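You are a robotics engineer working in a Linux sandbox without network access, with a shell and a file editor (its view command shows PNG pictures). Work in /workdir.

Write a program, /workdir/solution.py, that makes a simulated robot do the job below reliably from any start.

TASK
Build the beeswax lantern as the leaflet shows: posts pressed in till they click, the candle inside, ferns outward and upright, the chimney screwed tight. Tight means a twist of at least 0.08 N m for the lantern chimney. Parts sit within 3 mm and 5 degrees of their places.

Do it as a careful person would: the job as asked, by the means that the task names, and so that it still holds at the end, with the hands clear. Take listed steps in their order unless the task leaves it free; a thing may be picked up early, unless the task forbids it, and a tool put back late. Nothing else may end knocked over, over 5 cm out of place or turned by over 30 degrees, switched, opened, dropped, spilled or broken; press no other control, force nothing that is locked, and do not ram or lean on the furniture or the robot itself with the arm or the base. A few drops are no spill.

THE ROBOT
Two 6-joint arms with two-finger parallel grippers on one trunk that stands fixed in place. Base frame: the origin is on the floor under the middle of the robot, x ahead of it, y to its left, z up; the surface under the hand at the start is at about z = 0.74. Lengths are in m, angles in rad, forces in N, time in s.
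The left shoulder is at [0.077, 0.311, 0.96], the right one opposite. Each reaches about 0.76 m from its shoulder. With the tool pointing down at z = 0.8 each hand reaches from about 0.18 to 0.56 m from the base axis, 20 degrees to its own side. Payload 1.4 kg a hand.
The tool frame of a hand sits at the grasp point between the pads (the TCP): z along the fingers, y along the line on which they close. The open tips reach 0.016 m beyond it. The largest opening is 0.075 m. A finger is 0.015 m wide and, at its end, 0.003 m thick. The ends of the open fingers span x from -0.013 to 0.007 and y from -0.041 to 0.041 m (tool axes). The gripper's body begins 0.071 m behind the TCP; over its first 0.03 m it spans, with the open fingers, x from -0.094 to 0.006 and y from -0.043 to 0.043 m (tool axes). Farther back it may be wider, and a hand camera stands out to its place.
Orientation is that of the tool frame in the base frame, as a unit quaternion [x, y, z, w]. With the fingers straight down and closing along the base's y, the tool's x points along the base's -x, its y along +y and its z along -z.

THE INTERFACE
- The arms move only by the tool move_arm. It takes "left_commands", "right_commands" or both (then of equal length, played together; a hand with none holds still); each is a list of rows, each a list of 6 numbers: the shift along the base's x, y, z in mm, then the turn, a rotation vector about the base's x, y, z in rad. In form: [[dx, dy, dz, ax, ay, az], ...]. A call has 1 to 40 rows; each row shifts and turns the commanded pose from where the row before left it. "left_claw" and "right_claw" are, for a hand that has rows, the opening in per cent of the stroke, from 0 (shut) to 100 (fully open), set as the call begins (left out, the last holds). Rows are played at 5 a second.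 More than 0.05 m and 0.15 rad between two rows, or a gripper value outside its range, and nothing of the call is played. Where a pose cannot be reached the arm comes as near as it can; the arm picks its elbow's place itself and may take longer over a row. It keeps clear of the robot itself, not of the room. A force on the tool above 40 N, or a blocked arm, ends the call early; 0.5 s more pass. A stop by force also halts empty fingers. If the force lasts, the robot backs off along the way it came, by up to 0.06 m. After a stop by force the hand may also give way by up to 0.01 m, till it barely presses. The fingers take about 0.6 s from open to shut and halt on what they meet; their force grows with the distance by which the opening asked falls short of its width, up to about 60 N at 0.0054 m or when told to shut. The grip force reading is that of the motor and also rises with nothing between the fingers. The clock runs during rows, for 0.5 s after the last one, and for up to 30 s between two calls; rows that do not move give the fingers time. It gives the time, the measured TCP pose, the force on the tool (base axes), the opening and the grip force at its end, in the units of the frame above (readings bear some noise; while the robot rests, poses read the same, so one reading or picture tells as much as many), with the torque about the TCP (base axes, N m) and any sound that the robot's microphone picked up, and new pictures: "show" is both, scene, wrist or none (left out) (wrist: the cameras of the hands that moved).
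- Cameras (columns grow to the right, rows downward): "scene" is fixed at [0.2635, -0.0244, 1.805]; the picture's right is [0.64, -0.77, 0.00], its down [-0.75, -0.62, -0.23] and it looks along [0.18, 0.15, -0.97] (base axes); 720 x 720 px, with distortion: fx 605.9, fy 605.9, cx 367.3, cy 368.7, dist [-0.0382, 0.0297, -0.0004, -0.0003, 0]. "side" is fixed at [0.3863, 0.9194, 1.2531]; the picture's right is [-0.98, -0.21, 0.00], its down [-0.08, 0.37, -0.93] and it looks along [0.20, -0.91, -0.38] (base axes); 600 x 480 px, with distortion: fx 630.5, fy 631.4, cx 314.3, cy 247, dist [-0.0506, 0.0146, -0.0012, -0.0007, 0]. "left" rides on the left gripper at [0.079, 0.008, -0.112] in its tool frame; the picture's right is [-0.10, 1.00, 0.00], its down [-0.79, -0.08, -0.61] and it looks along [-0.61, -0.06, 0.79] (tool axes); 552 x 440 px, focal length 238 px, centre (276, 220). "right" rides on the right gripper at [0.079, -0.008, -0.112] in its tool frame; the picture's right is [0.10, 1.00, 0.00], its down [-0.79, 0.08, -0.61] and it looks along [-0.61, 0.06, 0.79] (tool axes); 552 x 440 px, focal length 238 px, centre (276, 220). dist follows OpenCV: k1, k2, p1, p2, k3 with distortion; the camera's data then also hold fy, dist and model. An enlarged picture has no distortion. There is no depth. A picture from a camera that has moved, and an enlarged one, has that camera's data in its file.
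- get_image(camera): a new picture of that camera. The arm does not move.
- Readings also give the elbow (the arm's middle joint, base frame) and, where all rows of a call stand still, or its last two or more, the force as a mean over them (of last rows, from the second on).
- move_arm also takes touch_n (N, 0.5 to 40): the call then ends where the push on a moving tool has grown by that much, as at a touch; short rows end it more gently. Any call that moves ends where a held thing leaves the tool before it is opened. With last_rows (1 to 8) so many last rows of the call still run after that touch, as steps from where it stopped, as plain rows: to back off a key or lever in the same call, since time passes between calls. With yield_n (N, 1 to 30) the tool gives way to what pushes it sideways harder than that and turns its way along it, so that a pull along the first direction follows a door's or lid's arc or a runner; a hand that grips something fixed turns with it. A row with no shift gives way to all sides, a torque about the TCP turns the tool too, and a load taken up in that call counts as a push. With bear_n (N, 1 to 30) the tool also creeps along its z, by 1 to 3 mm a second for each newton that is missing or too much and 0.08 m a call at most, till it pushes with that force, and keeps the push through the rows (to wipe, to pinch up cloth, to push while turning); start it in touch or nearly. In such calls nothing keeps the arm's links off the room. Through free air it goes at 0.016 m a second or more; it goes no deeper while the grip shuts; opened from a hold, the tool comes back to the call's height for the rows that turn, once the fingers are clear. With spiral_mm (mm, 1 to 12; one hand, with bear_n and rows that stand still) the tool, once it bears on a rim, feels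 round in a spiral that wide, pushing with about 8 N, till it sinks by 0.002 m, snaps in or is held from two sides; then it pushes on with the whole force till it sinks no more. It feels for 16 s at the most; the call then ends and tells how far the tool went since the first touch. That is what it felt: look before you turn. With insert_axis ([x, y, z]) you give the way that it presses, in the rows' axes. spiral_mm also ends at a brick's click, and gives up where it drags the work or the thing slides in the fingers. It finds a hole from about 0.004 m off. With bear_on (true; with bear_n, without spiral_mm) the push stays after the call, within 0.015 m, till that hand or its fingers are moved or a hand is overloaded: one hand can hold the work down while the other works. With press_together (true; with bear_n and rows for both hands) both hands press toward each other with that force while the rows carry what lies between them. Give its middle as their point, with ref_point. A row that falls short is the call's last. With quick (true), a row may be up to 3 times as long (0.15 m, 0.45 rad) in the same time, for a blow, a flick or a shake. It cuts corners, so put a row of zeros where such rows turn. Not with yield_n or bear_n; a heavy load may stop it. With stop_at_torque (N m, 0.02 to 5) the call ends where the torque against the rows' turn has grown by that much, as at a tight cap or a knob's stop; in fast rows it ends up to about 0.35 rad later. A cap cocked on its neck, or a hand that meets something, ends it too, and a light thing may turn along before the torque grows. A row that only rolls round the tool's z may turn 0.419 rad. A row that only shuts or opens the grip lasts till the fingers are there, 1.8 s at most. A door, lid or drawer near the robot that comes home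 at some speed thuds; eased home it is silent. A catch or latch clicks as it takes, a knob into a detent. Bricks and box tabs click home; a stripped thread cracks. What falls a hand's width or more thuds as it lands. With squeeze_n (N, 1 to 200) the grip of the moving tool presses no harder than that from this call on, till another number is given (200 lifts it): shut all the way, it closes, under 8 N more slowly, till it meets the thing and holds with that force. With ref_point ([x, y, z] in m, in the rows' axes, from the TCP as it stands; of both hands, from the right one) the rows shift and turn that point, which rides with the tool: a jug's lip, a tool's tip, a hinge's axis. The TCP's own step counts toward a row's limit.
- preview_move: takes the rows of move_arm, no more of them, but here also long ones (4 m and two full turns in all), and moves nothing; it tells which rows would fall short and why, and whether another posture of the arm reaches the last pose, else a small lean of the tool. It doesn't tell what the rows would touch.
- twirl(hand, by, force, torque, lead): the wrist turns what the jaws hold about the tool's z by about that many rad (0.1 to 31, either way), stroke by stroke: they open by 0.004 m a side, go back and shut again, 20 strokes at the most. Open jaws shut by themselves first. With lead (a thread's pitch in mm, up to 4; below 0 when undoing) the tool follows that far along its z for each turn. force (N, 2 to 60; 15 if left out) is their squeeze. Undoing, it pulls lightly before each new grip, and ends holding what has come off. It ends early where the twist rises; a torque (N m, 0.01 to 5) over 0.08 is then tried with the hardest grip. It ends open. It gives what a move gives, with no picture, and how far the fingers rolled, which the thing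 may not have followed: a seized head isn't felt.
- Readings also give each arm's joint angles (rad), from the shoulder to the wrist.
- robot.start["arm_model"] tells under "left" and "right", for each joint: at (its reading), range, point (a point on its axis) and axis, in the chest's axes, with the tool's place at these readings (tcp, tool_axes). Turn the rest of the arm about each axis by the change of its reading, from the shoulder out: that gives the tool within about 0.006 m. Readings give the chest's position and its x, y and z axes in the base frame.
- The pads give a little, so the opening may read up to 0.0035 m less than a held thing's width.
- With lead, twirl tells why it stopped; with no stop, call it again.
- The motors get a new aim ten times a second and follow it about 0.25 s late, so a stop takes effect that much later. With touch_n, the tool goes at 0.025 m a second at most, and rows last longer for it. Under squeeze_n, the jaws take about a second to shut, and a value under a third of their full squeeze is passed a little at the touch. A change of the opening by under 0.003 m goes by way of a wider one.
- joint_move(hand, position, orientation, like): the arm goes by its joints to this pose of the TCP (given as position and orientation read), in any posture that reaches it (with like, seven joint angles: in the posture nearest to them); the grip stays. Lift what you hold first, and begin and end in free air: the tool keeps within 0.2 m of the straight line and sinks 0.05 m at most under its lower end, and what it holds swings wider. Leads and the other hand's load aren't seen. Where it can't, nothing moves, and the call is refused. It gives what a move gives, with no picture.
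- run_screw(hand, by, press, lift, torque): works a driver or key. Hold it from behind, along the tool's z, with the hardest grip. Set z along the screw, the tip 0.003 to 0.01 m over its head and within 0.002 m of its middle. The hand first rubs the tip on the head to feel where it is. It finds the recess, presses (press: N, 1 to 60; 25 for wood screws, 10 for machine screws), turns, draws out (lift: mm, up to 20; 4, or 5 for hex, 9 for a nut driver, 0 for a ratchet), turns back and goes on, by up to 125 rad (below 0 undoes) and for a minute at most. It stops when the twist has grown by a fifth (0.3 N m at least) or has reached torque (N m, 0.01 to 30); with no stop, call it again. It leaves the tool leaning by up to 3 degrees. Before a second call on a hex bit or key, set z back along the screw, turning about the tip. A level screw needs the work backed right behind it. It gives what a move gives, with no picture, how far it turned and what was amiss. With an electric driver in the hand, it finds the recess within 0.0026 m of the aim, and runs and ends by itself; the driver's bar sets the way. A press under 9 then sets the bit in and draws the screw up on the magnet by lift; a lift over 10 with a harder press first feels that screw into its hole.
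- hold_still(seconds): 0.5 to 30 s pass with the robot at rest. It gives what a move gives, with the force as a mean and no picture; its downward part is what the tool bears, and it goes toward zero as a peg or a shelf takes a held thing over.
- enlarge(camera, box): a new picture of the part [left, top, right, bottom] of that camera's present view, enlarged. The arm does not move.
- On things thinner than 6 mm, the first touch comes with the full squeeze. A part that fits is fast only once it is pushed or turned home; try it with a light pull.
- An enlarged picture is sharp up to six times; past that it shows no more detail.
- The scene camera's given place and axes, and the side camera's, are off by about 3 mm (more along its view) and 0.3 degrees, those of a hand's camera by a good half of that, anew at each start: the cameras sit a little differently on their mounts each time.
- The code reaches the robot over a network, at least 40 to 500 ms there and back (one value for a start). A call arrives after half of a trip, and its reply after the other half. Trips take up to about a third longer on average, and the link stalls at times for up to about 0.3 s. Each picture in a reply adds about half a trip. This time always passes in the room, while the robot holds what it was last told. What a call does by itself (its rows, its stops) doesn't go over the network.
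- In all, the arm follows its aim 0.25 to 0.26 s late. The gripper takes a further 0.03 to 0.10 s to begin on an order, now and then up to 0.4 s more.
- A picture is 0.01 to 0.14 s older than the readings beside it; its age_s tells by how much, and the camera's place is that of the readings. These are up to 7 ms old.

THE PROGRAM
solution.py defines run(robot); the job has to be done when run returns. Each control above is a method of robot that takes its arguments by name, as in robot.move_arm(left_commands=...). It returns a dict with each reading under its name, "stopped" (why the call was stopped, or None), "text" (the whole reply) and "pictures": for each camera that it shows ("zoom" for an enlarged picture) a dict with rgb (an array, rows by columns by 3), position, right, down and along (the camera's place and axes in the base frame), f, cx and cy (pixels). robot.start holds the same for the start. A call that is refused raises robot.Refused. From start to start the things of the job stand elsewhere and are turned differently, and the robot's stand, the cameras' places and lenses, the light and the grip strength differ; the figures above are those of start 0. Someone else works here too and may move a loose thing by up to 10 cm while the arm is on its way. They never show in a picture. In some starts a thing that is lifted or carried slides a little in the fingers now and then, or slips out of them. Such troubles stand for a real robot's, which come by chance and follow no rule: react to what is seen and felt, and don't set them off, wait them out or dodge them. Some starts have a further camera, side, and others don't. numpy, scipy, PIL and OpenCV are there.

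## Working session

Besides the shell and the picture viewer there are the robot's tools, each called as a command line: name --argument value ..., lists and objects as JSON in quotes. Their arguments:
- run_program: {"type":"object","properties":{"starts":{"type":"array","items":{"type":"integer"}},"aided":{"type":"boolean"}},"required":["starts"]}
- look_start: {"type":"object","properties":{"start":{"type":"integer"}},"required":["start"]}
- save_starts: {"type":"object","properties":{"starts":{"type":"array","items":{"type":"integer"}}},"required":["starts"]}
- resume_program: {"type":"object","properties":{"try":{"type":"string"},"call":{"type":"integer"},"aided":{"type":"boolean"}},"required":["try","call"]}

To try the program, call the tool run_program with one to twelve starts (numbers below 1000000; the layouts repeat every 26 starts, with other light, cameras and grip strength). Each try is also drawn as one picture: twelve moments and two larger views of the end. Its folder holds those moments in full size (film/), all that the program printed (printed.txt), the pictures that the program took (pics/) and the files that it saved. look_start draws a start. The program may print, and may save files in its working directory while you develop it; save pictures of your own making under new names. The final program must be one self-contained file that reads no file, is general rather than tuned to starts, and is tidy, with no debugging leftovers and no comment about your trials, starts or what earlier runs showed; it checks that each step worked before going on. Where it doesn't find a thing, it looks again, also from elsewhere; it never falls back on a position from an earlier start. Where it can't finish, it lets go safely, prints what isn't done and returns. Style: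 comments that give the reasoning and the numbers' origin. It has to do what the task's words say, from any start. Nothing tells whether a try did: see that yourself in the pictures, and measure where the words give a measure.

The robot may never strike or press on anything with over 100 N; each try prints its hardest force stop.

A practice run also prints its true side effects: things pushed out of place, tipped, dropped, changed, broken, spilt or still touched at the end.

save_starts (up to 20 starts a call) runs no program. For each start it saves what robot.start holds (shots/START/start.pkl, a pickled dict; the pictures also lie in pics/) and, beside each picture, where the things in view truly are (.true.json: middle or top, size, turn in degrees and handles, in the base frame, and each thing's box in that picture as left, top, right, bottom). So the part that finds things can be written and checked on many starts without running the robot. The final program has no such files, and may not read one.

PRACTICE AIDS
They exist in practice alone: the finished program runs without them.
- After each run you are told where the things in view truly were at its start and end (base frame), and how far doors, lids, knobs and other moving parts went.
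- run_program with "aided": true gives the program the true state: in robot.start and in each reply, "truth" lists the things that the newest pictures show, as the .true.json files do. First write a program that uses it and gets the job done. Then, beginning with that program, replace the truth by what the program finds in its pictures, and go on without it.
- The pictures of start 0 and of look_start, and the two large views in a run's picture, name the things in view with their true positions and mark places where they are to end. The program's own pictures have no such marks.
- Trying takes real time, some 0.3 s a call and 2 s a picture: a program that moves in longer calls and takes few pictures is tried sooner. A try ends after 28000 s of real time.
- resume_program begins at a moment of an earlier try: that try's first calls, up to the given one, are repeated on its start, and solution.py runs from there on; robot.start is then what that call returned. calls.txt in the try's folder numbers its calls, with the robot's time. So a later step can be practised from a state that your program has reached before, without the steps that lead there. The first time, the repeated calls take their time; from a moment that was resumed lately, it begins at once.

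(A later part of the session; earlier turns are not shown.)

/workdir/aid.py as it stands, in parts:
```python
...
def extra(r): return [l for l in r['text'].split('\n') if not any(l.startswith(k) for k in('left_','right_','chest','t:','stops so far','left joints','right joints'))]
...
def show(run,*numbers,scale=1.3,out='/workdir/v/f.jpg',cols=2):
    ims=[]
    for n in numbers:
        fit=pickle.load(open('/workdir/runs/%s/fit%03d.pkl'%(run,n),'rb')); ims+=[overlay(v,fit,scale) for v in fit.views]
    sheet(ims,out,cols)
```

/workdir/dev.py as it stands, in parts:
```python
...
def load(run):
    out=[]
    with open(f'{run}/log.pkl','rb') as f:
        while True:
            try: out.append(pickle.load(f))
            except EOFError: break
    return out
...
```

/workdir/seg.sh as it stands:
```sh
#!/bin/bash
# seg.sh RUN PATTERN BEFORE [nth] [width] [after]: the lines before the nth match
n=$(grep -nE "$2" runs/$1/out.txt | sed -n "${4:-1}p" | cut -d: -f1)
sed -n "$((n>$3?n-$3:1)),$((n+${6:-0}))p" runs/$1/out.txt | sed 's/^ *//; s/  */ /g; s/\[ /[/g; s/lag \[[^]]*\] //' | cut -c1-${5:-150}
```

```bash
cd /workdir && for s in 268 242 294; do echo == $s; sed -n '/CHECKPOINT 2/,/CHECKPOINT 3/p' runs/041_start$s/out.txt | grep -E "> (take|drag|set_aside)|TROUBLE|stopped|roof rest|MATCH roof" | sed 's/^ *//; s/  */ /g' | uniq | cut -c1-160; done; echo; sed -n '/CHECKPOINT 2/,/CHECKPOINT 3/p' runs/041_start294/out.txt | sed 's/^ *//; s/  */ /g; s/\[ /[/g; s/lag \[[^]]*\] //' | grep -v "^> park\|^> travel\|^steer\|^> look" | head -30 | cut -c1-150
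```

```text
== 268
> drag(roof,.,[700 314 749],2.5,1.5) #41
!! TROUBLE the roof is not where it was
#53 l [ 241.5 452.2 1003.2] lag [ 2 0 16 0 -2 0] F [-1.3 -1.2 -1.6] w 0.0 38.4 ['stopped in row 22 (left hand): the arm was blocked; the commanded pose is now t
!! TROUBLE the left hand was stopped on its way
MATCH roof 0.83 [724 288 751] -59
MATCH roof rest 0.81 [652 275 740] -55
> drag(roof,.,[695 302 748],2.5,1.5) #54
> drag(roof,.,[682 333 748],2.5,1.5) #75
> set_aside(roof,.) #97
> take(left,roof,grip(tilt 45)) #97
#106 l [685.8 360. 820.3] lag [ 1 34 -51 47 5 -1] F [-1.3 -0.4 -0.3] w 0.06 0.1 ['stopped in row 3 (left hand): the arm was blocked (hand on something outside);
!! TROUBLE the fingers missed the roof
#126 l [ 242.2 452.2 1001.9] lag [ 0 0 21 0 -2 -2] F [-1.4 -0.3 -1.5] w 0.0553 0.2 ['stopped in row 24 (left hand): the arm was blocked; the commanded pose is n
!! TROUBLE the left hand was stopped on its way
MATCH roof 0.23 [696 325 746] 34
MATCH roof rest 0.32 [662 264 740] -55
FIND roof rest 0.93 [617 318 740] -54
> drag(roof,.,[680 338 749],2.5,1.5) #127
> drag(roof,.,[668 371 746],2.5,1.5) #151
> set_aside(roof,.) #176
> take(left,roof,grip(tilt 45)) #176
== 242
> drag(roof,.,[713 319 746],2.5,1.5) #40
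!! TROUBLE the roof is not where it was
#52 l [ 240.9 451.1 1000.8] lag [ 0 0 28 -2 0 0] F [-1.4 -0.5 -2.8] w 0.0 37.8 ['stopped in row 25 (left hand): the arm was blocked; the commanded pose is now t
!! TROUBLE the left hand was stopped on its way
MATCH roof 0.86 [729 293 744] -58
MATCH roof rest 0.81 [662 278 740] -55
> drag(roof,.,[706 310 746],2.5,1.5) #53
> drag(roof,.,[689 335 746],2.5,1.5) #77
> set_aside(roof,.) #100
> take(left,roof,grip(tilt 45)) #100
#112 l [641.5 349.7 855.1] lag [ 1 -5 0 -8 6 0] F [-0.3 -0.2 -0.3] w 0.0591 0.0 ['stopped in row 3 (left hand): the force on the tool passed its limit at 52 N (
== 294
> drag(roof,.,[675 300 748],2.5,1.5) #42
> set_aside(roof,.) #70
> take(left,roof,grip(tilt 45)) #70
!! TROUBLE the roof is not where it was
MATCH roof 0.91 [685 299 751] 31
FIND roof rest 0.79 [617 284 740] -55
> drag(roof,.,[655 317 747],2.5,1.5) #81
> drag(roof,.,[638 345 747],2.5,1.5) #103
> drag(roof,.,[606 352 747],2.5,1.5) #123
> set_aside(roof,.) #141
> take(left,roof,grip(tilt 35)) #141

CHECKPOINT 2 42 12:53:10
> attempt(.) #42
> mount_roof() #42
> draw_nearer(roof,(0.035,0.05,0.07,0.1,0.13),.) #42
> drag(roof,.,[675 300 748],2.5,1.5) #42
> reach_for(left,roof,grip(tilt 0)) #42
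#43 r [249. -460.5 1020.8] F [-0.1 0.7 -1.7] w 0.0552 0.2 
#45 l claw 0.000 [702.7 314.5 810.1] F [-2.8 0.6 0.5] w 0.0 39.1 
fit 9 locate roof 0.93/329 | hand [2.7, -2.6, -3.6, -1.1, 11.7, -7.5] roof [2.0, 0.0, -0.8, -25.6, -15.2, -14.6]
#49 l [725.7 307. 781.9] F [1. -0.2 1.4] w 0.0 38.9 
fit 10 locate roof 0.54/309 | hand [-0.6, -1.8, -1.7, -0.4, 1.3, -0.2] roof [1.3, 2.3, 0.2, -0.6, -0.1, 1.2]
fit 11 locate roof 0.54/309 | hand [-0.6, -1.8, -1.7, -0.4, 1.3, -0.2] roof [1.3, 2.3, 0.2, -0.6, -0.1, 1.2]
fit 12 locate roof 0.54/309 | hand [-0.0, -0.6, -0.0, -0.4, 1.2, 0.1] roof [2.3, 4.2, 0.0, -0.4, 0.1, 0.9]
#58 l [726.2 308.9 765.3] F [-3.3 -0.1 1.4] w 0.0 38.9 
#63 l [728.6 308. 762.6] F [-2.4 -0.1 1.3] w 0.0 38.2 
#64 l [679.1 308.4 761.4] F [-0.3 -0.7 2.6] w 0.0 38.8 
> let_go(left,grip(tilt 0)) #64
#65 l [681.5 308.4 763.6] F [0.8 -0.1 0.4] w 0.0 38.5 
#66 l claw 0.000 [680.9 308.4 762.8] F [1. -0.5 0.7] w 0.0 38.8 
#67 l [680.1 308.2 779. ] F [2.8 0.2 -1.8] w 0.0 38.6 
> withdraw(left) #67
#68 l [678.7 308.2 794.1] F [-0.2 0. -1.1] w 0.0 38.6 
fit 13 locate roof 0.88/317 | hand [-0.0, -0.8, 0.1, -3.0, -6.6, -4.3] roof [1.3, 1.4, 0.1, 0.2, 3.6, -23.9]
> set_aside(roof,.) #70
> take(left,roof,grip(tilt 45)) #70
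> reach_for(left,roof,grip(tilt 45)) #70
#71 l claw 0.059 [638.7 324.9 816.4] F [-2.4 0.2 0.6] w 0.0594 0.0 
fit 14 locate roof 0.85/404 | hand [4.6, -1.4, -0.5, -2.2, -7.7, -3.5] roof [1.8, 1.0, 0.2, 1.9, 4.4, 9.0]
#75 l [648.8 334.7 760.1] F [6.8 0.3 -1.3] w 0.0594 0.0 
fit 15 locate roof 0.09/270 | hand [0.2, -2.5, -0.9, -1.5, -1.9, -0.9] roof [0.7, 2.5, -0.1, -0.1, 1.4, -0.2]
```

```bash
cd /workdir && cat > t55.py <<'EOF'
from aid import *
run,h,a,b=sys.argv[1],sys.argv[2],int(sys.argv[3]),int(sys.argv[4])
L=load('runs/'+run)
for e in L[a:b+1]:
    r=e[3]
    if h+'_position' not in r: continue
    c=e[2].get(h+'_commands'); 
    print(e[0],e[1],(np.sum(c,0)[:3].round(1),len(c)) if c else np.round(e[2].get('position',[0]),4),r[h+'_position'],np.delete(r[h+'_joint angles'],2),r[h+'_wrist_force'],str(extra(r))[:200])
EOF
python3 t55.py 041_start294 left 67 78; echo; ./seg.sh 041_start268 TROUBLE 14 1 170 8; python3 t55.py 041_start268 left 41 54
```

```text
67 move_arm (array([ 1.8,  0. , 23.8]), 5) [0.6875, 0.2939, 0.7598] [ 0.012  1.101  1.248  0.126  1.325 -1.672] [2.8, 0.2, -1.8] []
68 move_arm (array([ 2.6, -2.3, 21.5]), 7) [0.6862, 0.2919, 0.7748] [ 0.016  1.065  1.248  0.169  1.326 -1.67 ] [-0.2, 0.0, -1.1] []
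71 move_arm (array([-47.6,  19.3,   9.5]), 29) [0.6435, 0.3099, 0.8056] [0.038 1.155 0.777 0.749 1.88  0.452] [-2.4, 0.2, 0.6] []
72 joint_move [0.6432 0.3102 0.8052] [0.6422, 0.3099, 0.8041] [0.038 1.152 0.789 0.744 1.88  0.452] [0.7, -0.9, -0.5] []
75 move_arm (array([ 21.6,  15.7, -36.4]), 8) [0.6554, 0.3242, 0.7516] [0.01  1.438 0.41  0.871 1.868 0.435] [6.8, 0.3, -1.3] []
78 move_arm (array([-10.3,  -3.3,  61.6]), 21) [0.6561, 0.3232, 0.8354] [0.016 1.246 0.483 0.935 1.876 0.436] [-7.4, -0.7, -1.8] []

> drag(roof,.,[700 314 749],2.5,1.5) #41
> reach_for(left,roof,grip(tilt 0)) #41
> travel(right,[252 -461 1020]) #41
#42 r [250. -459.8 1020.6] F [2.1 -0.3 0.8] w 0.055 0.1 
> travel(left,[704 276 813]) #43
#44 l claw 0.000 [704.7 274.6 814.6] F [0.9 0.1 1.4] w 0.0 38.4 
> look(left,roof) #45
fit 6 locate roof 0.44/349 | hand [-2.2, 3.3, -4.5, 3.3, -4.7, -5.6] roof [0.8, 3.8, -2.9, -66.3, -27.7, -18.5]
fit 7 locate roof 0.79/348 | hand [-6.0, 4.0, -2.7, 1.6, -7.4, -4.4] roof [2.4, 1.7, -0.1, -95.3, -8.5, -3.6]
#48 l [718.9 280.8 758.7] F [3.9 0.3 -1.9] w 0.0 38.8 
> look(left,roof) #48
fit 8 locate roof 0.09/262 | hand [-1.1, -0.1, 0.1, -2.0, 2.5, 1.3] roof [1.0, -0.4, 0.3, 2.6, 0.0, 3.5]
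fit 9 locate roof 0.09/262 | hand [-1.1, -0.1, 0.1, -2.0, 2.5, 1.3] roof [1.0, -0.4, 0.3, 2.6, 0.0, 3.5]
fit 10 locate roof 0.10/300 | hand [0.7, 4.3, 2.4, -5.0, -3.3, 0.4] roof [-4.9, 13.2, 0.1, -0.2, -0.2, -74.5]
!! TROUBLE the roof is not where it was
!! TROUBLE the roof is not where it was
!! TROUBLE the roof is not where it was
!! TROUBLE the roof is not where it was
!! TROUBLE the roof is not where it was
> withdraw(left) #50
#51 l [719.1 280.5 824.8] F [-8.7 -0.2 0.4] w 0.0 38.5 
> withdraw(right) #51
> survey() #51
41 move_arm (array([0., 0., 0.]), 1) [0.2548, 0.4497, 1.0241] [-0.658  0.009  1.63   1.426  1.581  0.054] [-0.1, -0.5, 0.4] []
42 move_arm [0] [0.2548, 0.4497, 1.0241] [-0.658  0.007  1.632  1.426  1.581  0.054] [0.4, 0.0, 0.6] []
43 joint_move [ 0.2466 -0.4646  1.0237] [0.2548, 0.4497, 1.0241] [-0.658  0.007  1.632  1.426  1.581  0.054] [0.4, -0.3, 0.3] []
44 move_arm (array([ 445.1, -175. , -235.3]), 33) [0.7027, 0.2751, 0.7989] [0.017 1.152 0.925 0.508 1.74  1.81 ] [0.9, 0.1, 1.4] []
45 joint_move [0.7026 0.2749 0.7984] [0.7026, 0.2755, 0.7981] [0.016 1.152 0.927 0.506 1.738 1.808] [-2.4, -0.6, 0.7] []
48 move_arm (array([ 27.7,   4.9, -37.8]), 9) [0.722, 0.2787, 0.7437] [-0.007  1.517  0.38   0.742  1.672  1.822] [3.9, 0.3, -1.9] []
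51 move_arm (array([-9.2, -4.7, 41.2]), 17) [0.723, 0.2759, 0.8085] [-0.003  1.347  0.483  0.777  1.67   1.82 ] [-8.7, -0.2, 0.4] []
52 move_arm (array([-462.6,  170. ,  222.8]), 22) [0.2531, 0.4401, 1.0118] [-0.639  0.024  1.672  1.422  1.573  0.061] [-1.0, -1.6, -1.9] ['stopped in row 22 (left hand): the arm was blocked; the commanded pose is now the measured one']
53 joint_move [0.253  0.4405 1.0116] [0.2508, 0.4375, 1.0083] [-0.637  0.024  1.688  1.422  1.571  0.061] [-1.3, -1.2, -1.6] []
```

```bash
cd /workdir && grep -h "#4[48] l\|#5[13] l" runs/041_start268/out.txt | sed 's/^ *//' | cut -c1-130;  grep -h "#7[158] l" runs/041_start294/out.txt | sed 's/^ *//' | cut -c1-130; python3 - <<'EOF'
from aid import *
L=load('runs/041_start268')
for k in (45,48,51): print(L[k][2]); print(L[k][3]['text'][:900] if k==48 else '')
print(L[47][3].get('t'),L[48][3]['t'],L[45][3]['t'])
EOF
```

```text
#44 l claw 0.000 [704.7 274.6 814.6] lag [ -2  -8 -17  14  -8  -3] F [0.9 0.1 1.4] w 0.0 38.4 
#48 l  [718.9 280.8 758.7] lag [  2  47 -54  52   2  -5] F [ 3.9  0.3 -1.9] w 0.0 38.8 
#51 l  [719.1 280.5 824.8] lag [ -1 -26  30 -22   3  -5] F [-8.7 -0.2  0.4] w 0.0 38.5 
#53 l  [ 241.5  452.2 1003.2] lag [ 2  0 16  0 -2  0] F [-1.3 -1.2 -1.6] w 0.0 38.4 ['stopped in row 22 (left hand): the arm was b
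#71 l claw 0.059 [638.7 324.9 816.4] lag [  1 -19   7   5  -3   3] F [-2.4  0.2  0.6] w 0.0594 0.0 
#75 l  [648.8 334.7 760.1] lag [  2  34 -13  25   2   3] F [ 6.8  0.3 -1.3] w 0.0594 0.0 
#78 l  [648.5 335.3 844.6] lag [ -1 -20  25 -19  -1   3] F [-7.4 -0.7 -1.8] w 0.0594 0.1 
{'hand': 'left', 'position': [0.7025675237125479, 0.27494103176838836, 0.7984259289560712], 'orientation': [0.7628989710401822, -0.58004532958868, 0.1670599068677228, -0.23156762106464393], 'like': [0.017, 1.152, 0.0, 0.925, 0.508, 1.74, 1.81]}

{'left_commands': [[2.3, 3.9, -9.0, -0.0141, 0.017, 0.0064], [3.3, 0.2, -4.1000000000000005, -0.0075, 0.0097, -0.0001], [3.3, 0.1, -4.0, -0.0076, 0.0097, 0.0001], [3.3, 0.2, -4.1000000000000005, -0.0075, 0.0096, -0.0001], [3.3, 0.1, -4.0, -0.0075, 0.0097, -0.0001], [3.5, 0.2, -4.4, -0.008, -0.0054, -0.0001], [2.6, 0.1, -7.9, -0.0084, -0.0164, -0.0003], [6.1000000000000005, 0.1, -0.3, -0.0081, -0.0264, -0.0005], [0.0, 0.0, -0.0, 0.0, -0.0, 0.0]]}
t: 127.1
left_position: [0.722, 0.2787, 0.7437]
left_orientation: [0.774, -0.58, 0.165, -0.191]
left_wrist_force: [3.9, 0.3, -1.9]
left_torque: [0.07, 0.07, 0.05]
left_gripper_width: 0.0
left_grip_force: 38.8
left_joint angles: [-0.007, 1.517, 0.0, 0.38, 0.742, 1.672, 1.822]
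left_elbow: [0.3408, 0.3013, 0.9725]
right_position: [0.2467, -0.4646, 1.0235]
right_orientation: [0.338, 0.935, -0.046, 0.094]
right_wrist_force: [0.2, 0.4, -0.7]
right_torque: [-0.02, 0.03, 0.04]
right_gripper_width: 0.055
right_grip_force: 0.1
right_joint angles: [-0.707, -0.099, 0.0, 1.73, 1.302, 1.59, -0.016]
right_elbow: [0.055, -0.2961, 1.2213]
left joints allow a turn about the tool's z of: [0.0, -0.175]
chest position: [0.0001, 0.0001, 0.9599]
chest axes: [[1.0, 0.0, 0.0], [0.0, 1.0, 0.0], [0.0, 0.0, 1.0]]
{'left_commands': [[-9.6, -4.8, -14.8, 0.0011, 0.0458, -0.0124], [-1.5, -0.0, 2.9, 0.0001, 0.007, 0.0002], [0.7, -0.0, 4.8, 0.0, -0.003, 0.0001], [1.9, -0.0, 6.8, 0.0001, -0.008, 0.0002], [-0.0, -0.0, 3.8, 0.0001, -0.0001, 0.0001], [-0.0, -0.0, 3.7, 0.0001, 0.0, 0.0001], [-1.0, 0.2, 0.4, -0.0011, -0.001, 0.0006], [1.0, -0.1, 7.0, 0.0, -0.004, -0.0001], [0.0, -0.2, 3.8, 0.0001, -0.0, -0.0001], [0.0, -0.0, 3.7, 0.0001, -0.0, 0.0001], [0.0, -0.0, 3.8, 0.0001, -0.0, 0.0001], [-0.8, 0.2, 0.4, -0.001, -0.0011, 0.0006], [0.9, -0.1, 7.0, 0.0, -0.004, -0.0001], [-0.0, -0.2, 3.8, 0.0001, -0.0, -0.0001], [-0.0, -0.0, 3.7, 0.0001, -0.0, 0.0001], [-0.8, 0.3, 0.4, -0.0009, -0.0011, 0.0007], [0.0, -0.0, -0.0, -0.0, 0.0, -0.0]]}

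None 127.1 123.3
```

```bash
cd /workdir && python3 -c "
from aid import *
show('041_start268',7,8,scale=1.0)
"
```

```text
(no output)
```

View /workdir/v/f.jpg

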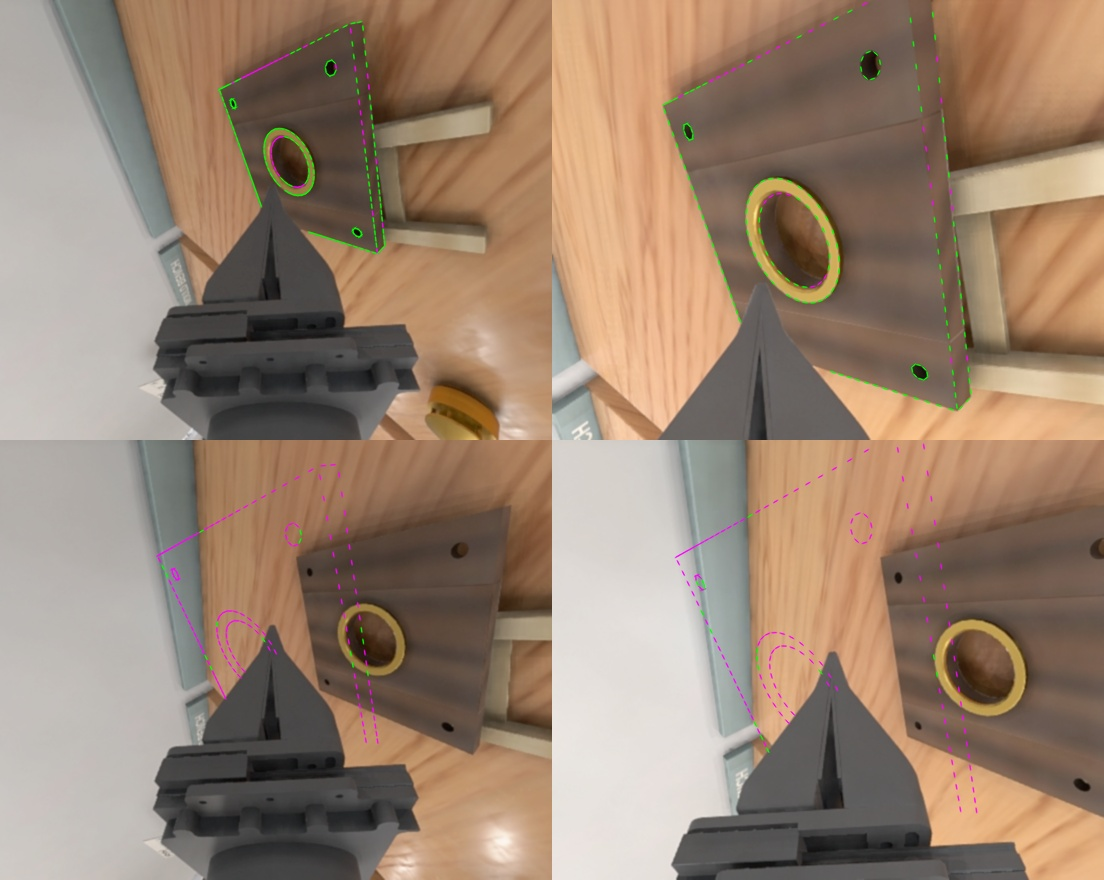

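```bash
cd /workdir && wc -l src/*.py && cat build.sh && cat traced.py && cat e41.py
```

```text
    13 src/00_head.py
   172 src/10_geometry.py
   127 src/20_shapes.py
   181 src/25_parts.py
   326 src/30_vision.py
   151 src/35_survey.py
   275 src/40_hand.py
   122 src/50_paths.py
   608 src/70_work.py
   396 src/80_job.py
  2371 total
#!/bin/bash
# build.sh [target]: joins src/*.py into one file
cat src/*.py | python3 -c "
import sys,re
s=sys.stdin.read()
s=re.sub(r'\n{4,}','\n\n\n',s).rstrip()+'\n'
open('${1:-solution.py}','w').write(s)"
python3 -m py_compile ${1:-solution.py} && wc ${1:-solution.py}
import sys; sys.path.insert(0,'/workdir')
from aid import *
OPT['draw']=False
trace()
def run(robot): devrun(robot)
import sys; sys.path.insert(0,'/workdir')
from aid import *
OPT['draw']=False
trace()
def mount(j,part,*a,**k): j.set_aside(part,GRIPS[part.kind])
def again(j):
    j.survey(); c,=j.all('roof'); j.inspect(j.nearest_hand(c),c)
Job.mount=mount; Job.again=again
Job.steps=lambda j:[j.look_round,j.bring_base,j.mount_roof,j.again]
def run(robot): devrun(robot)
```

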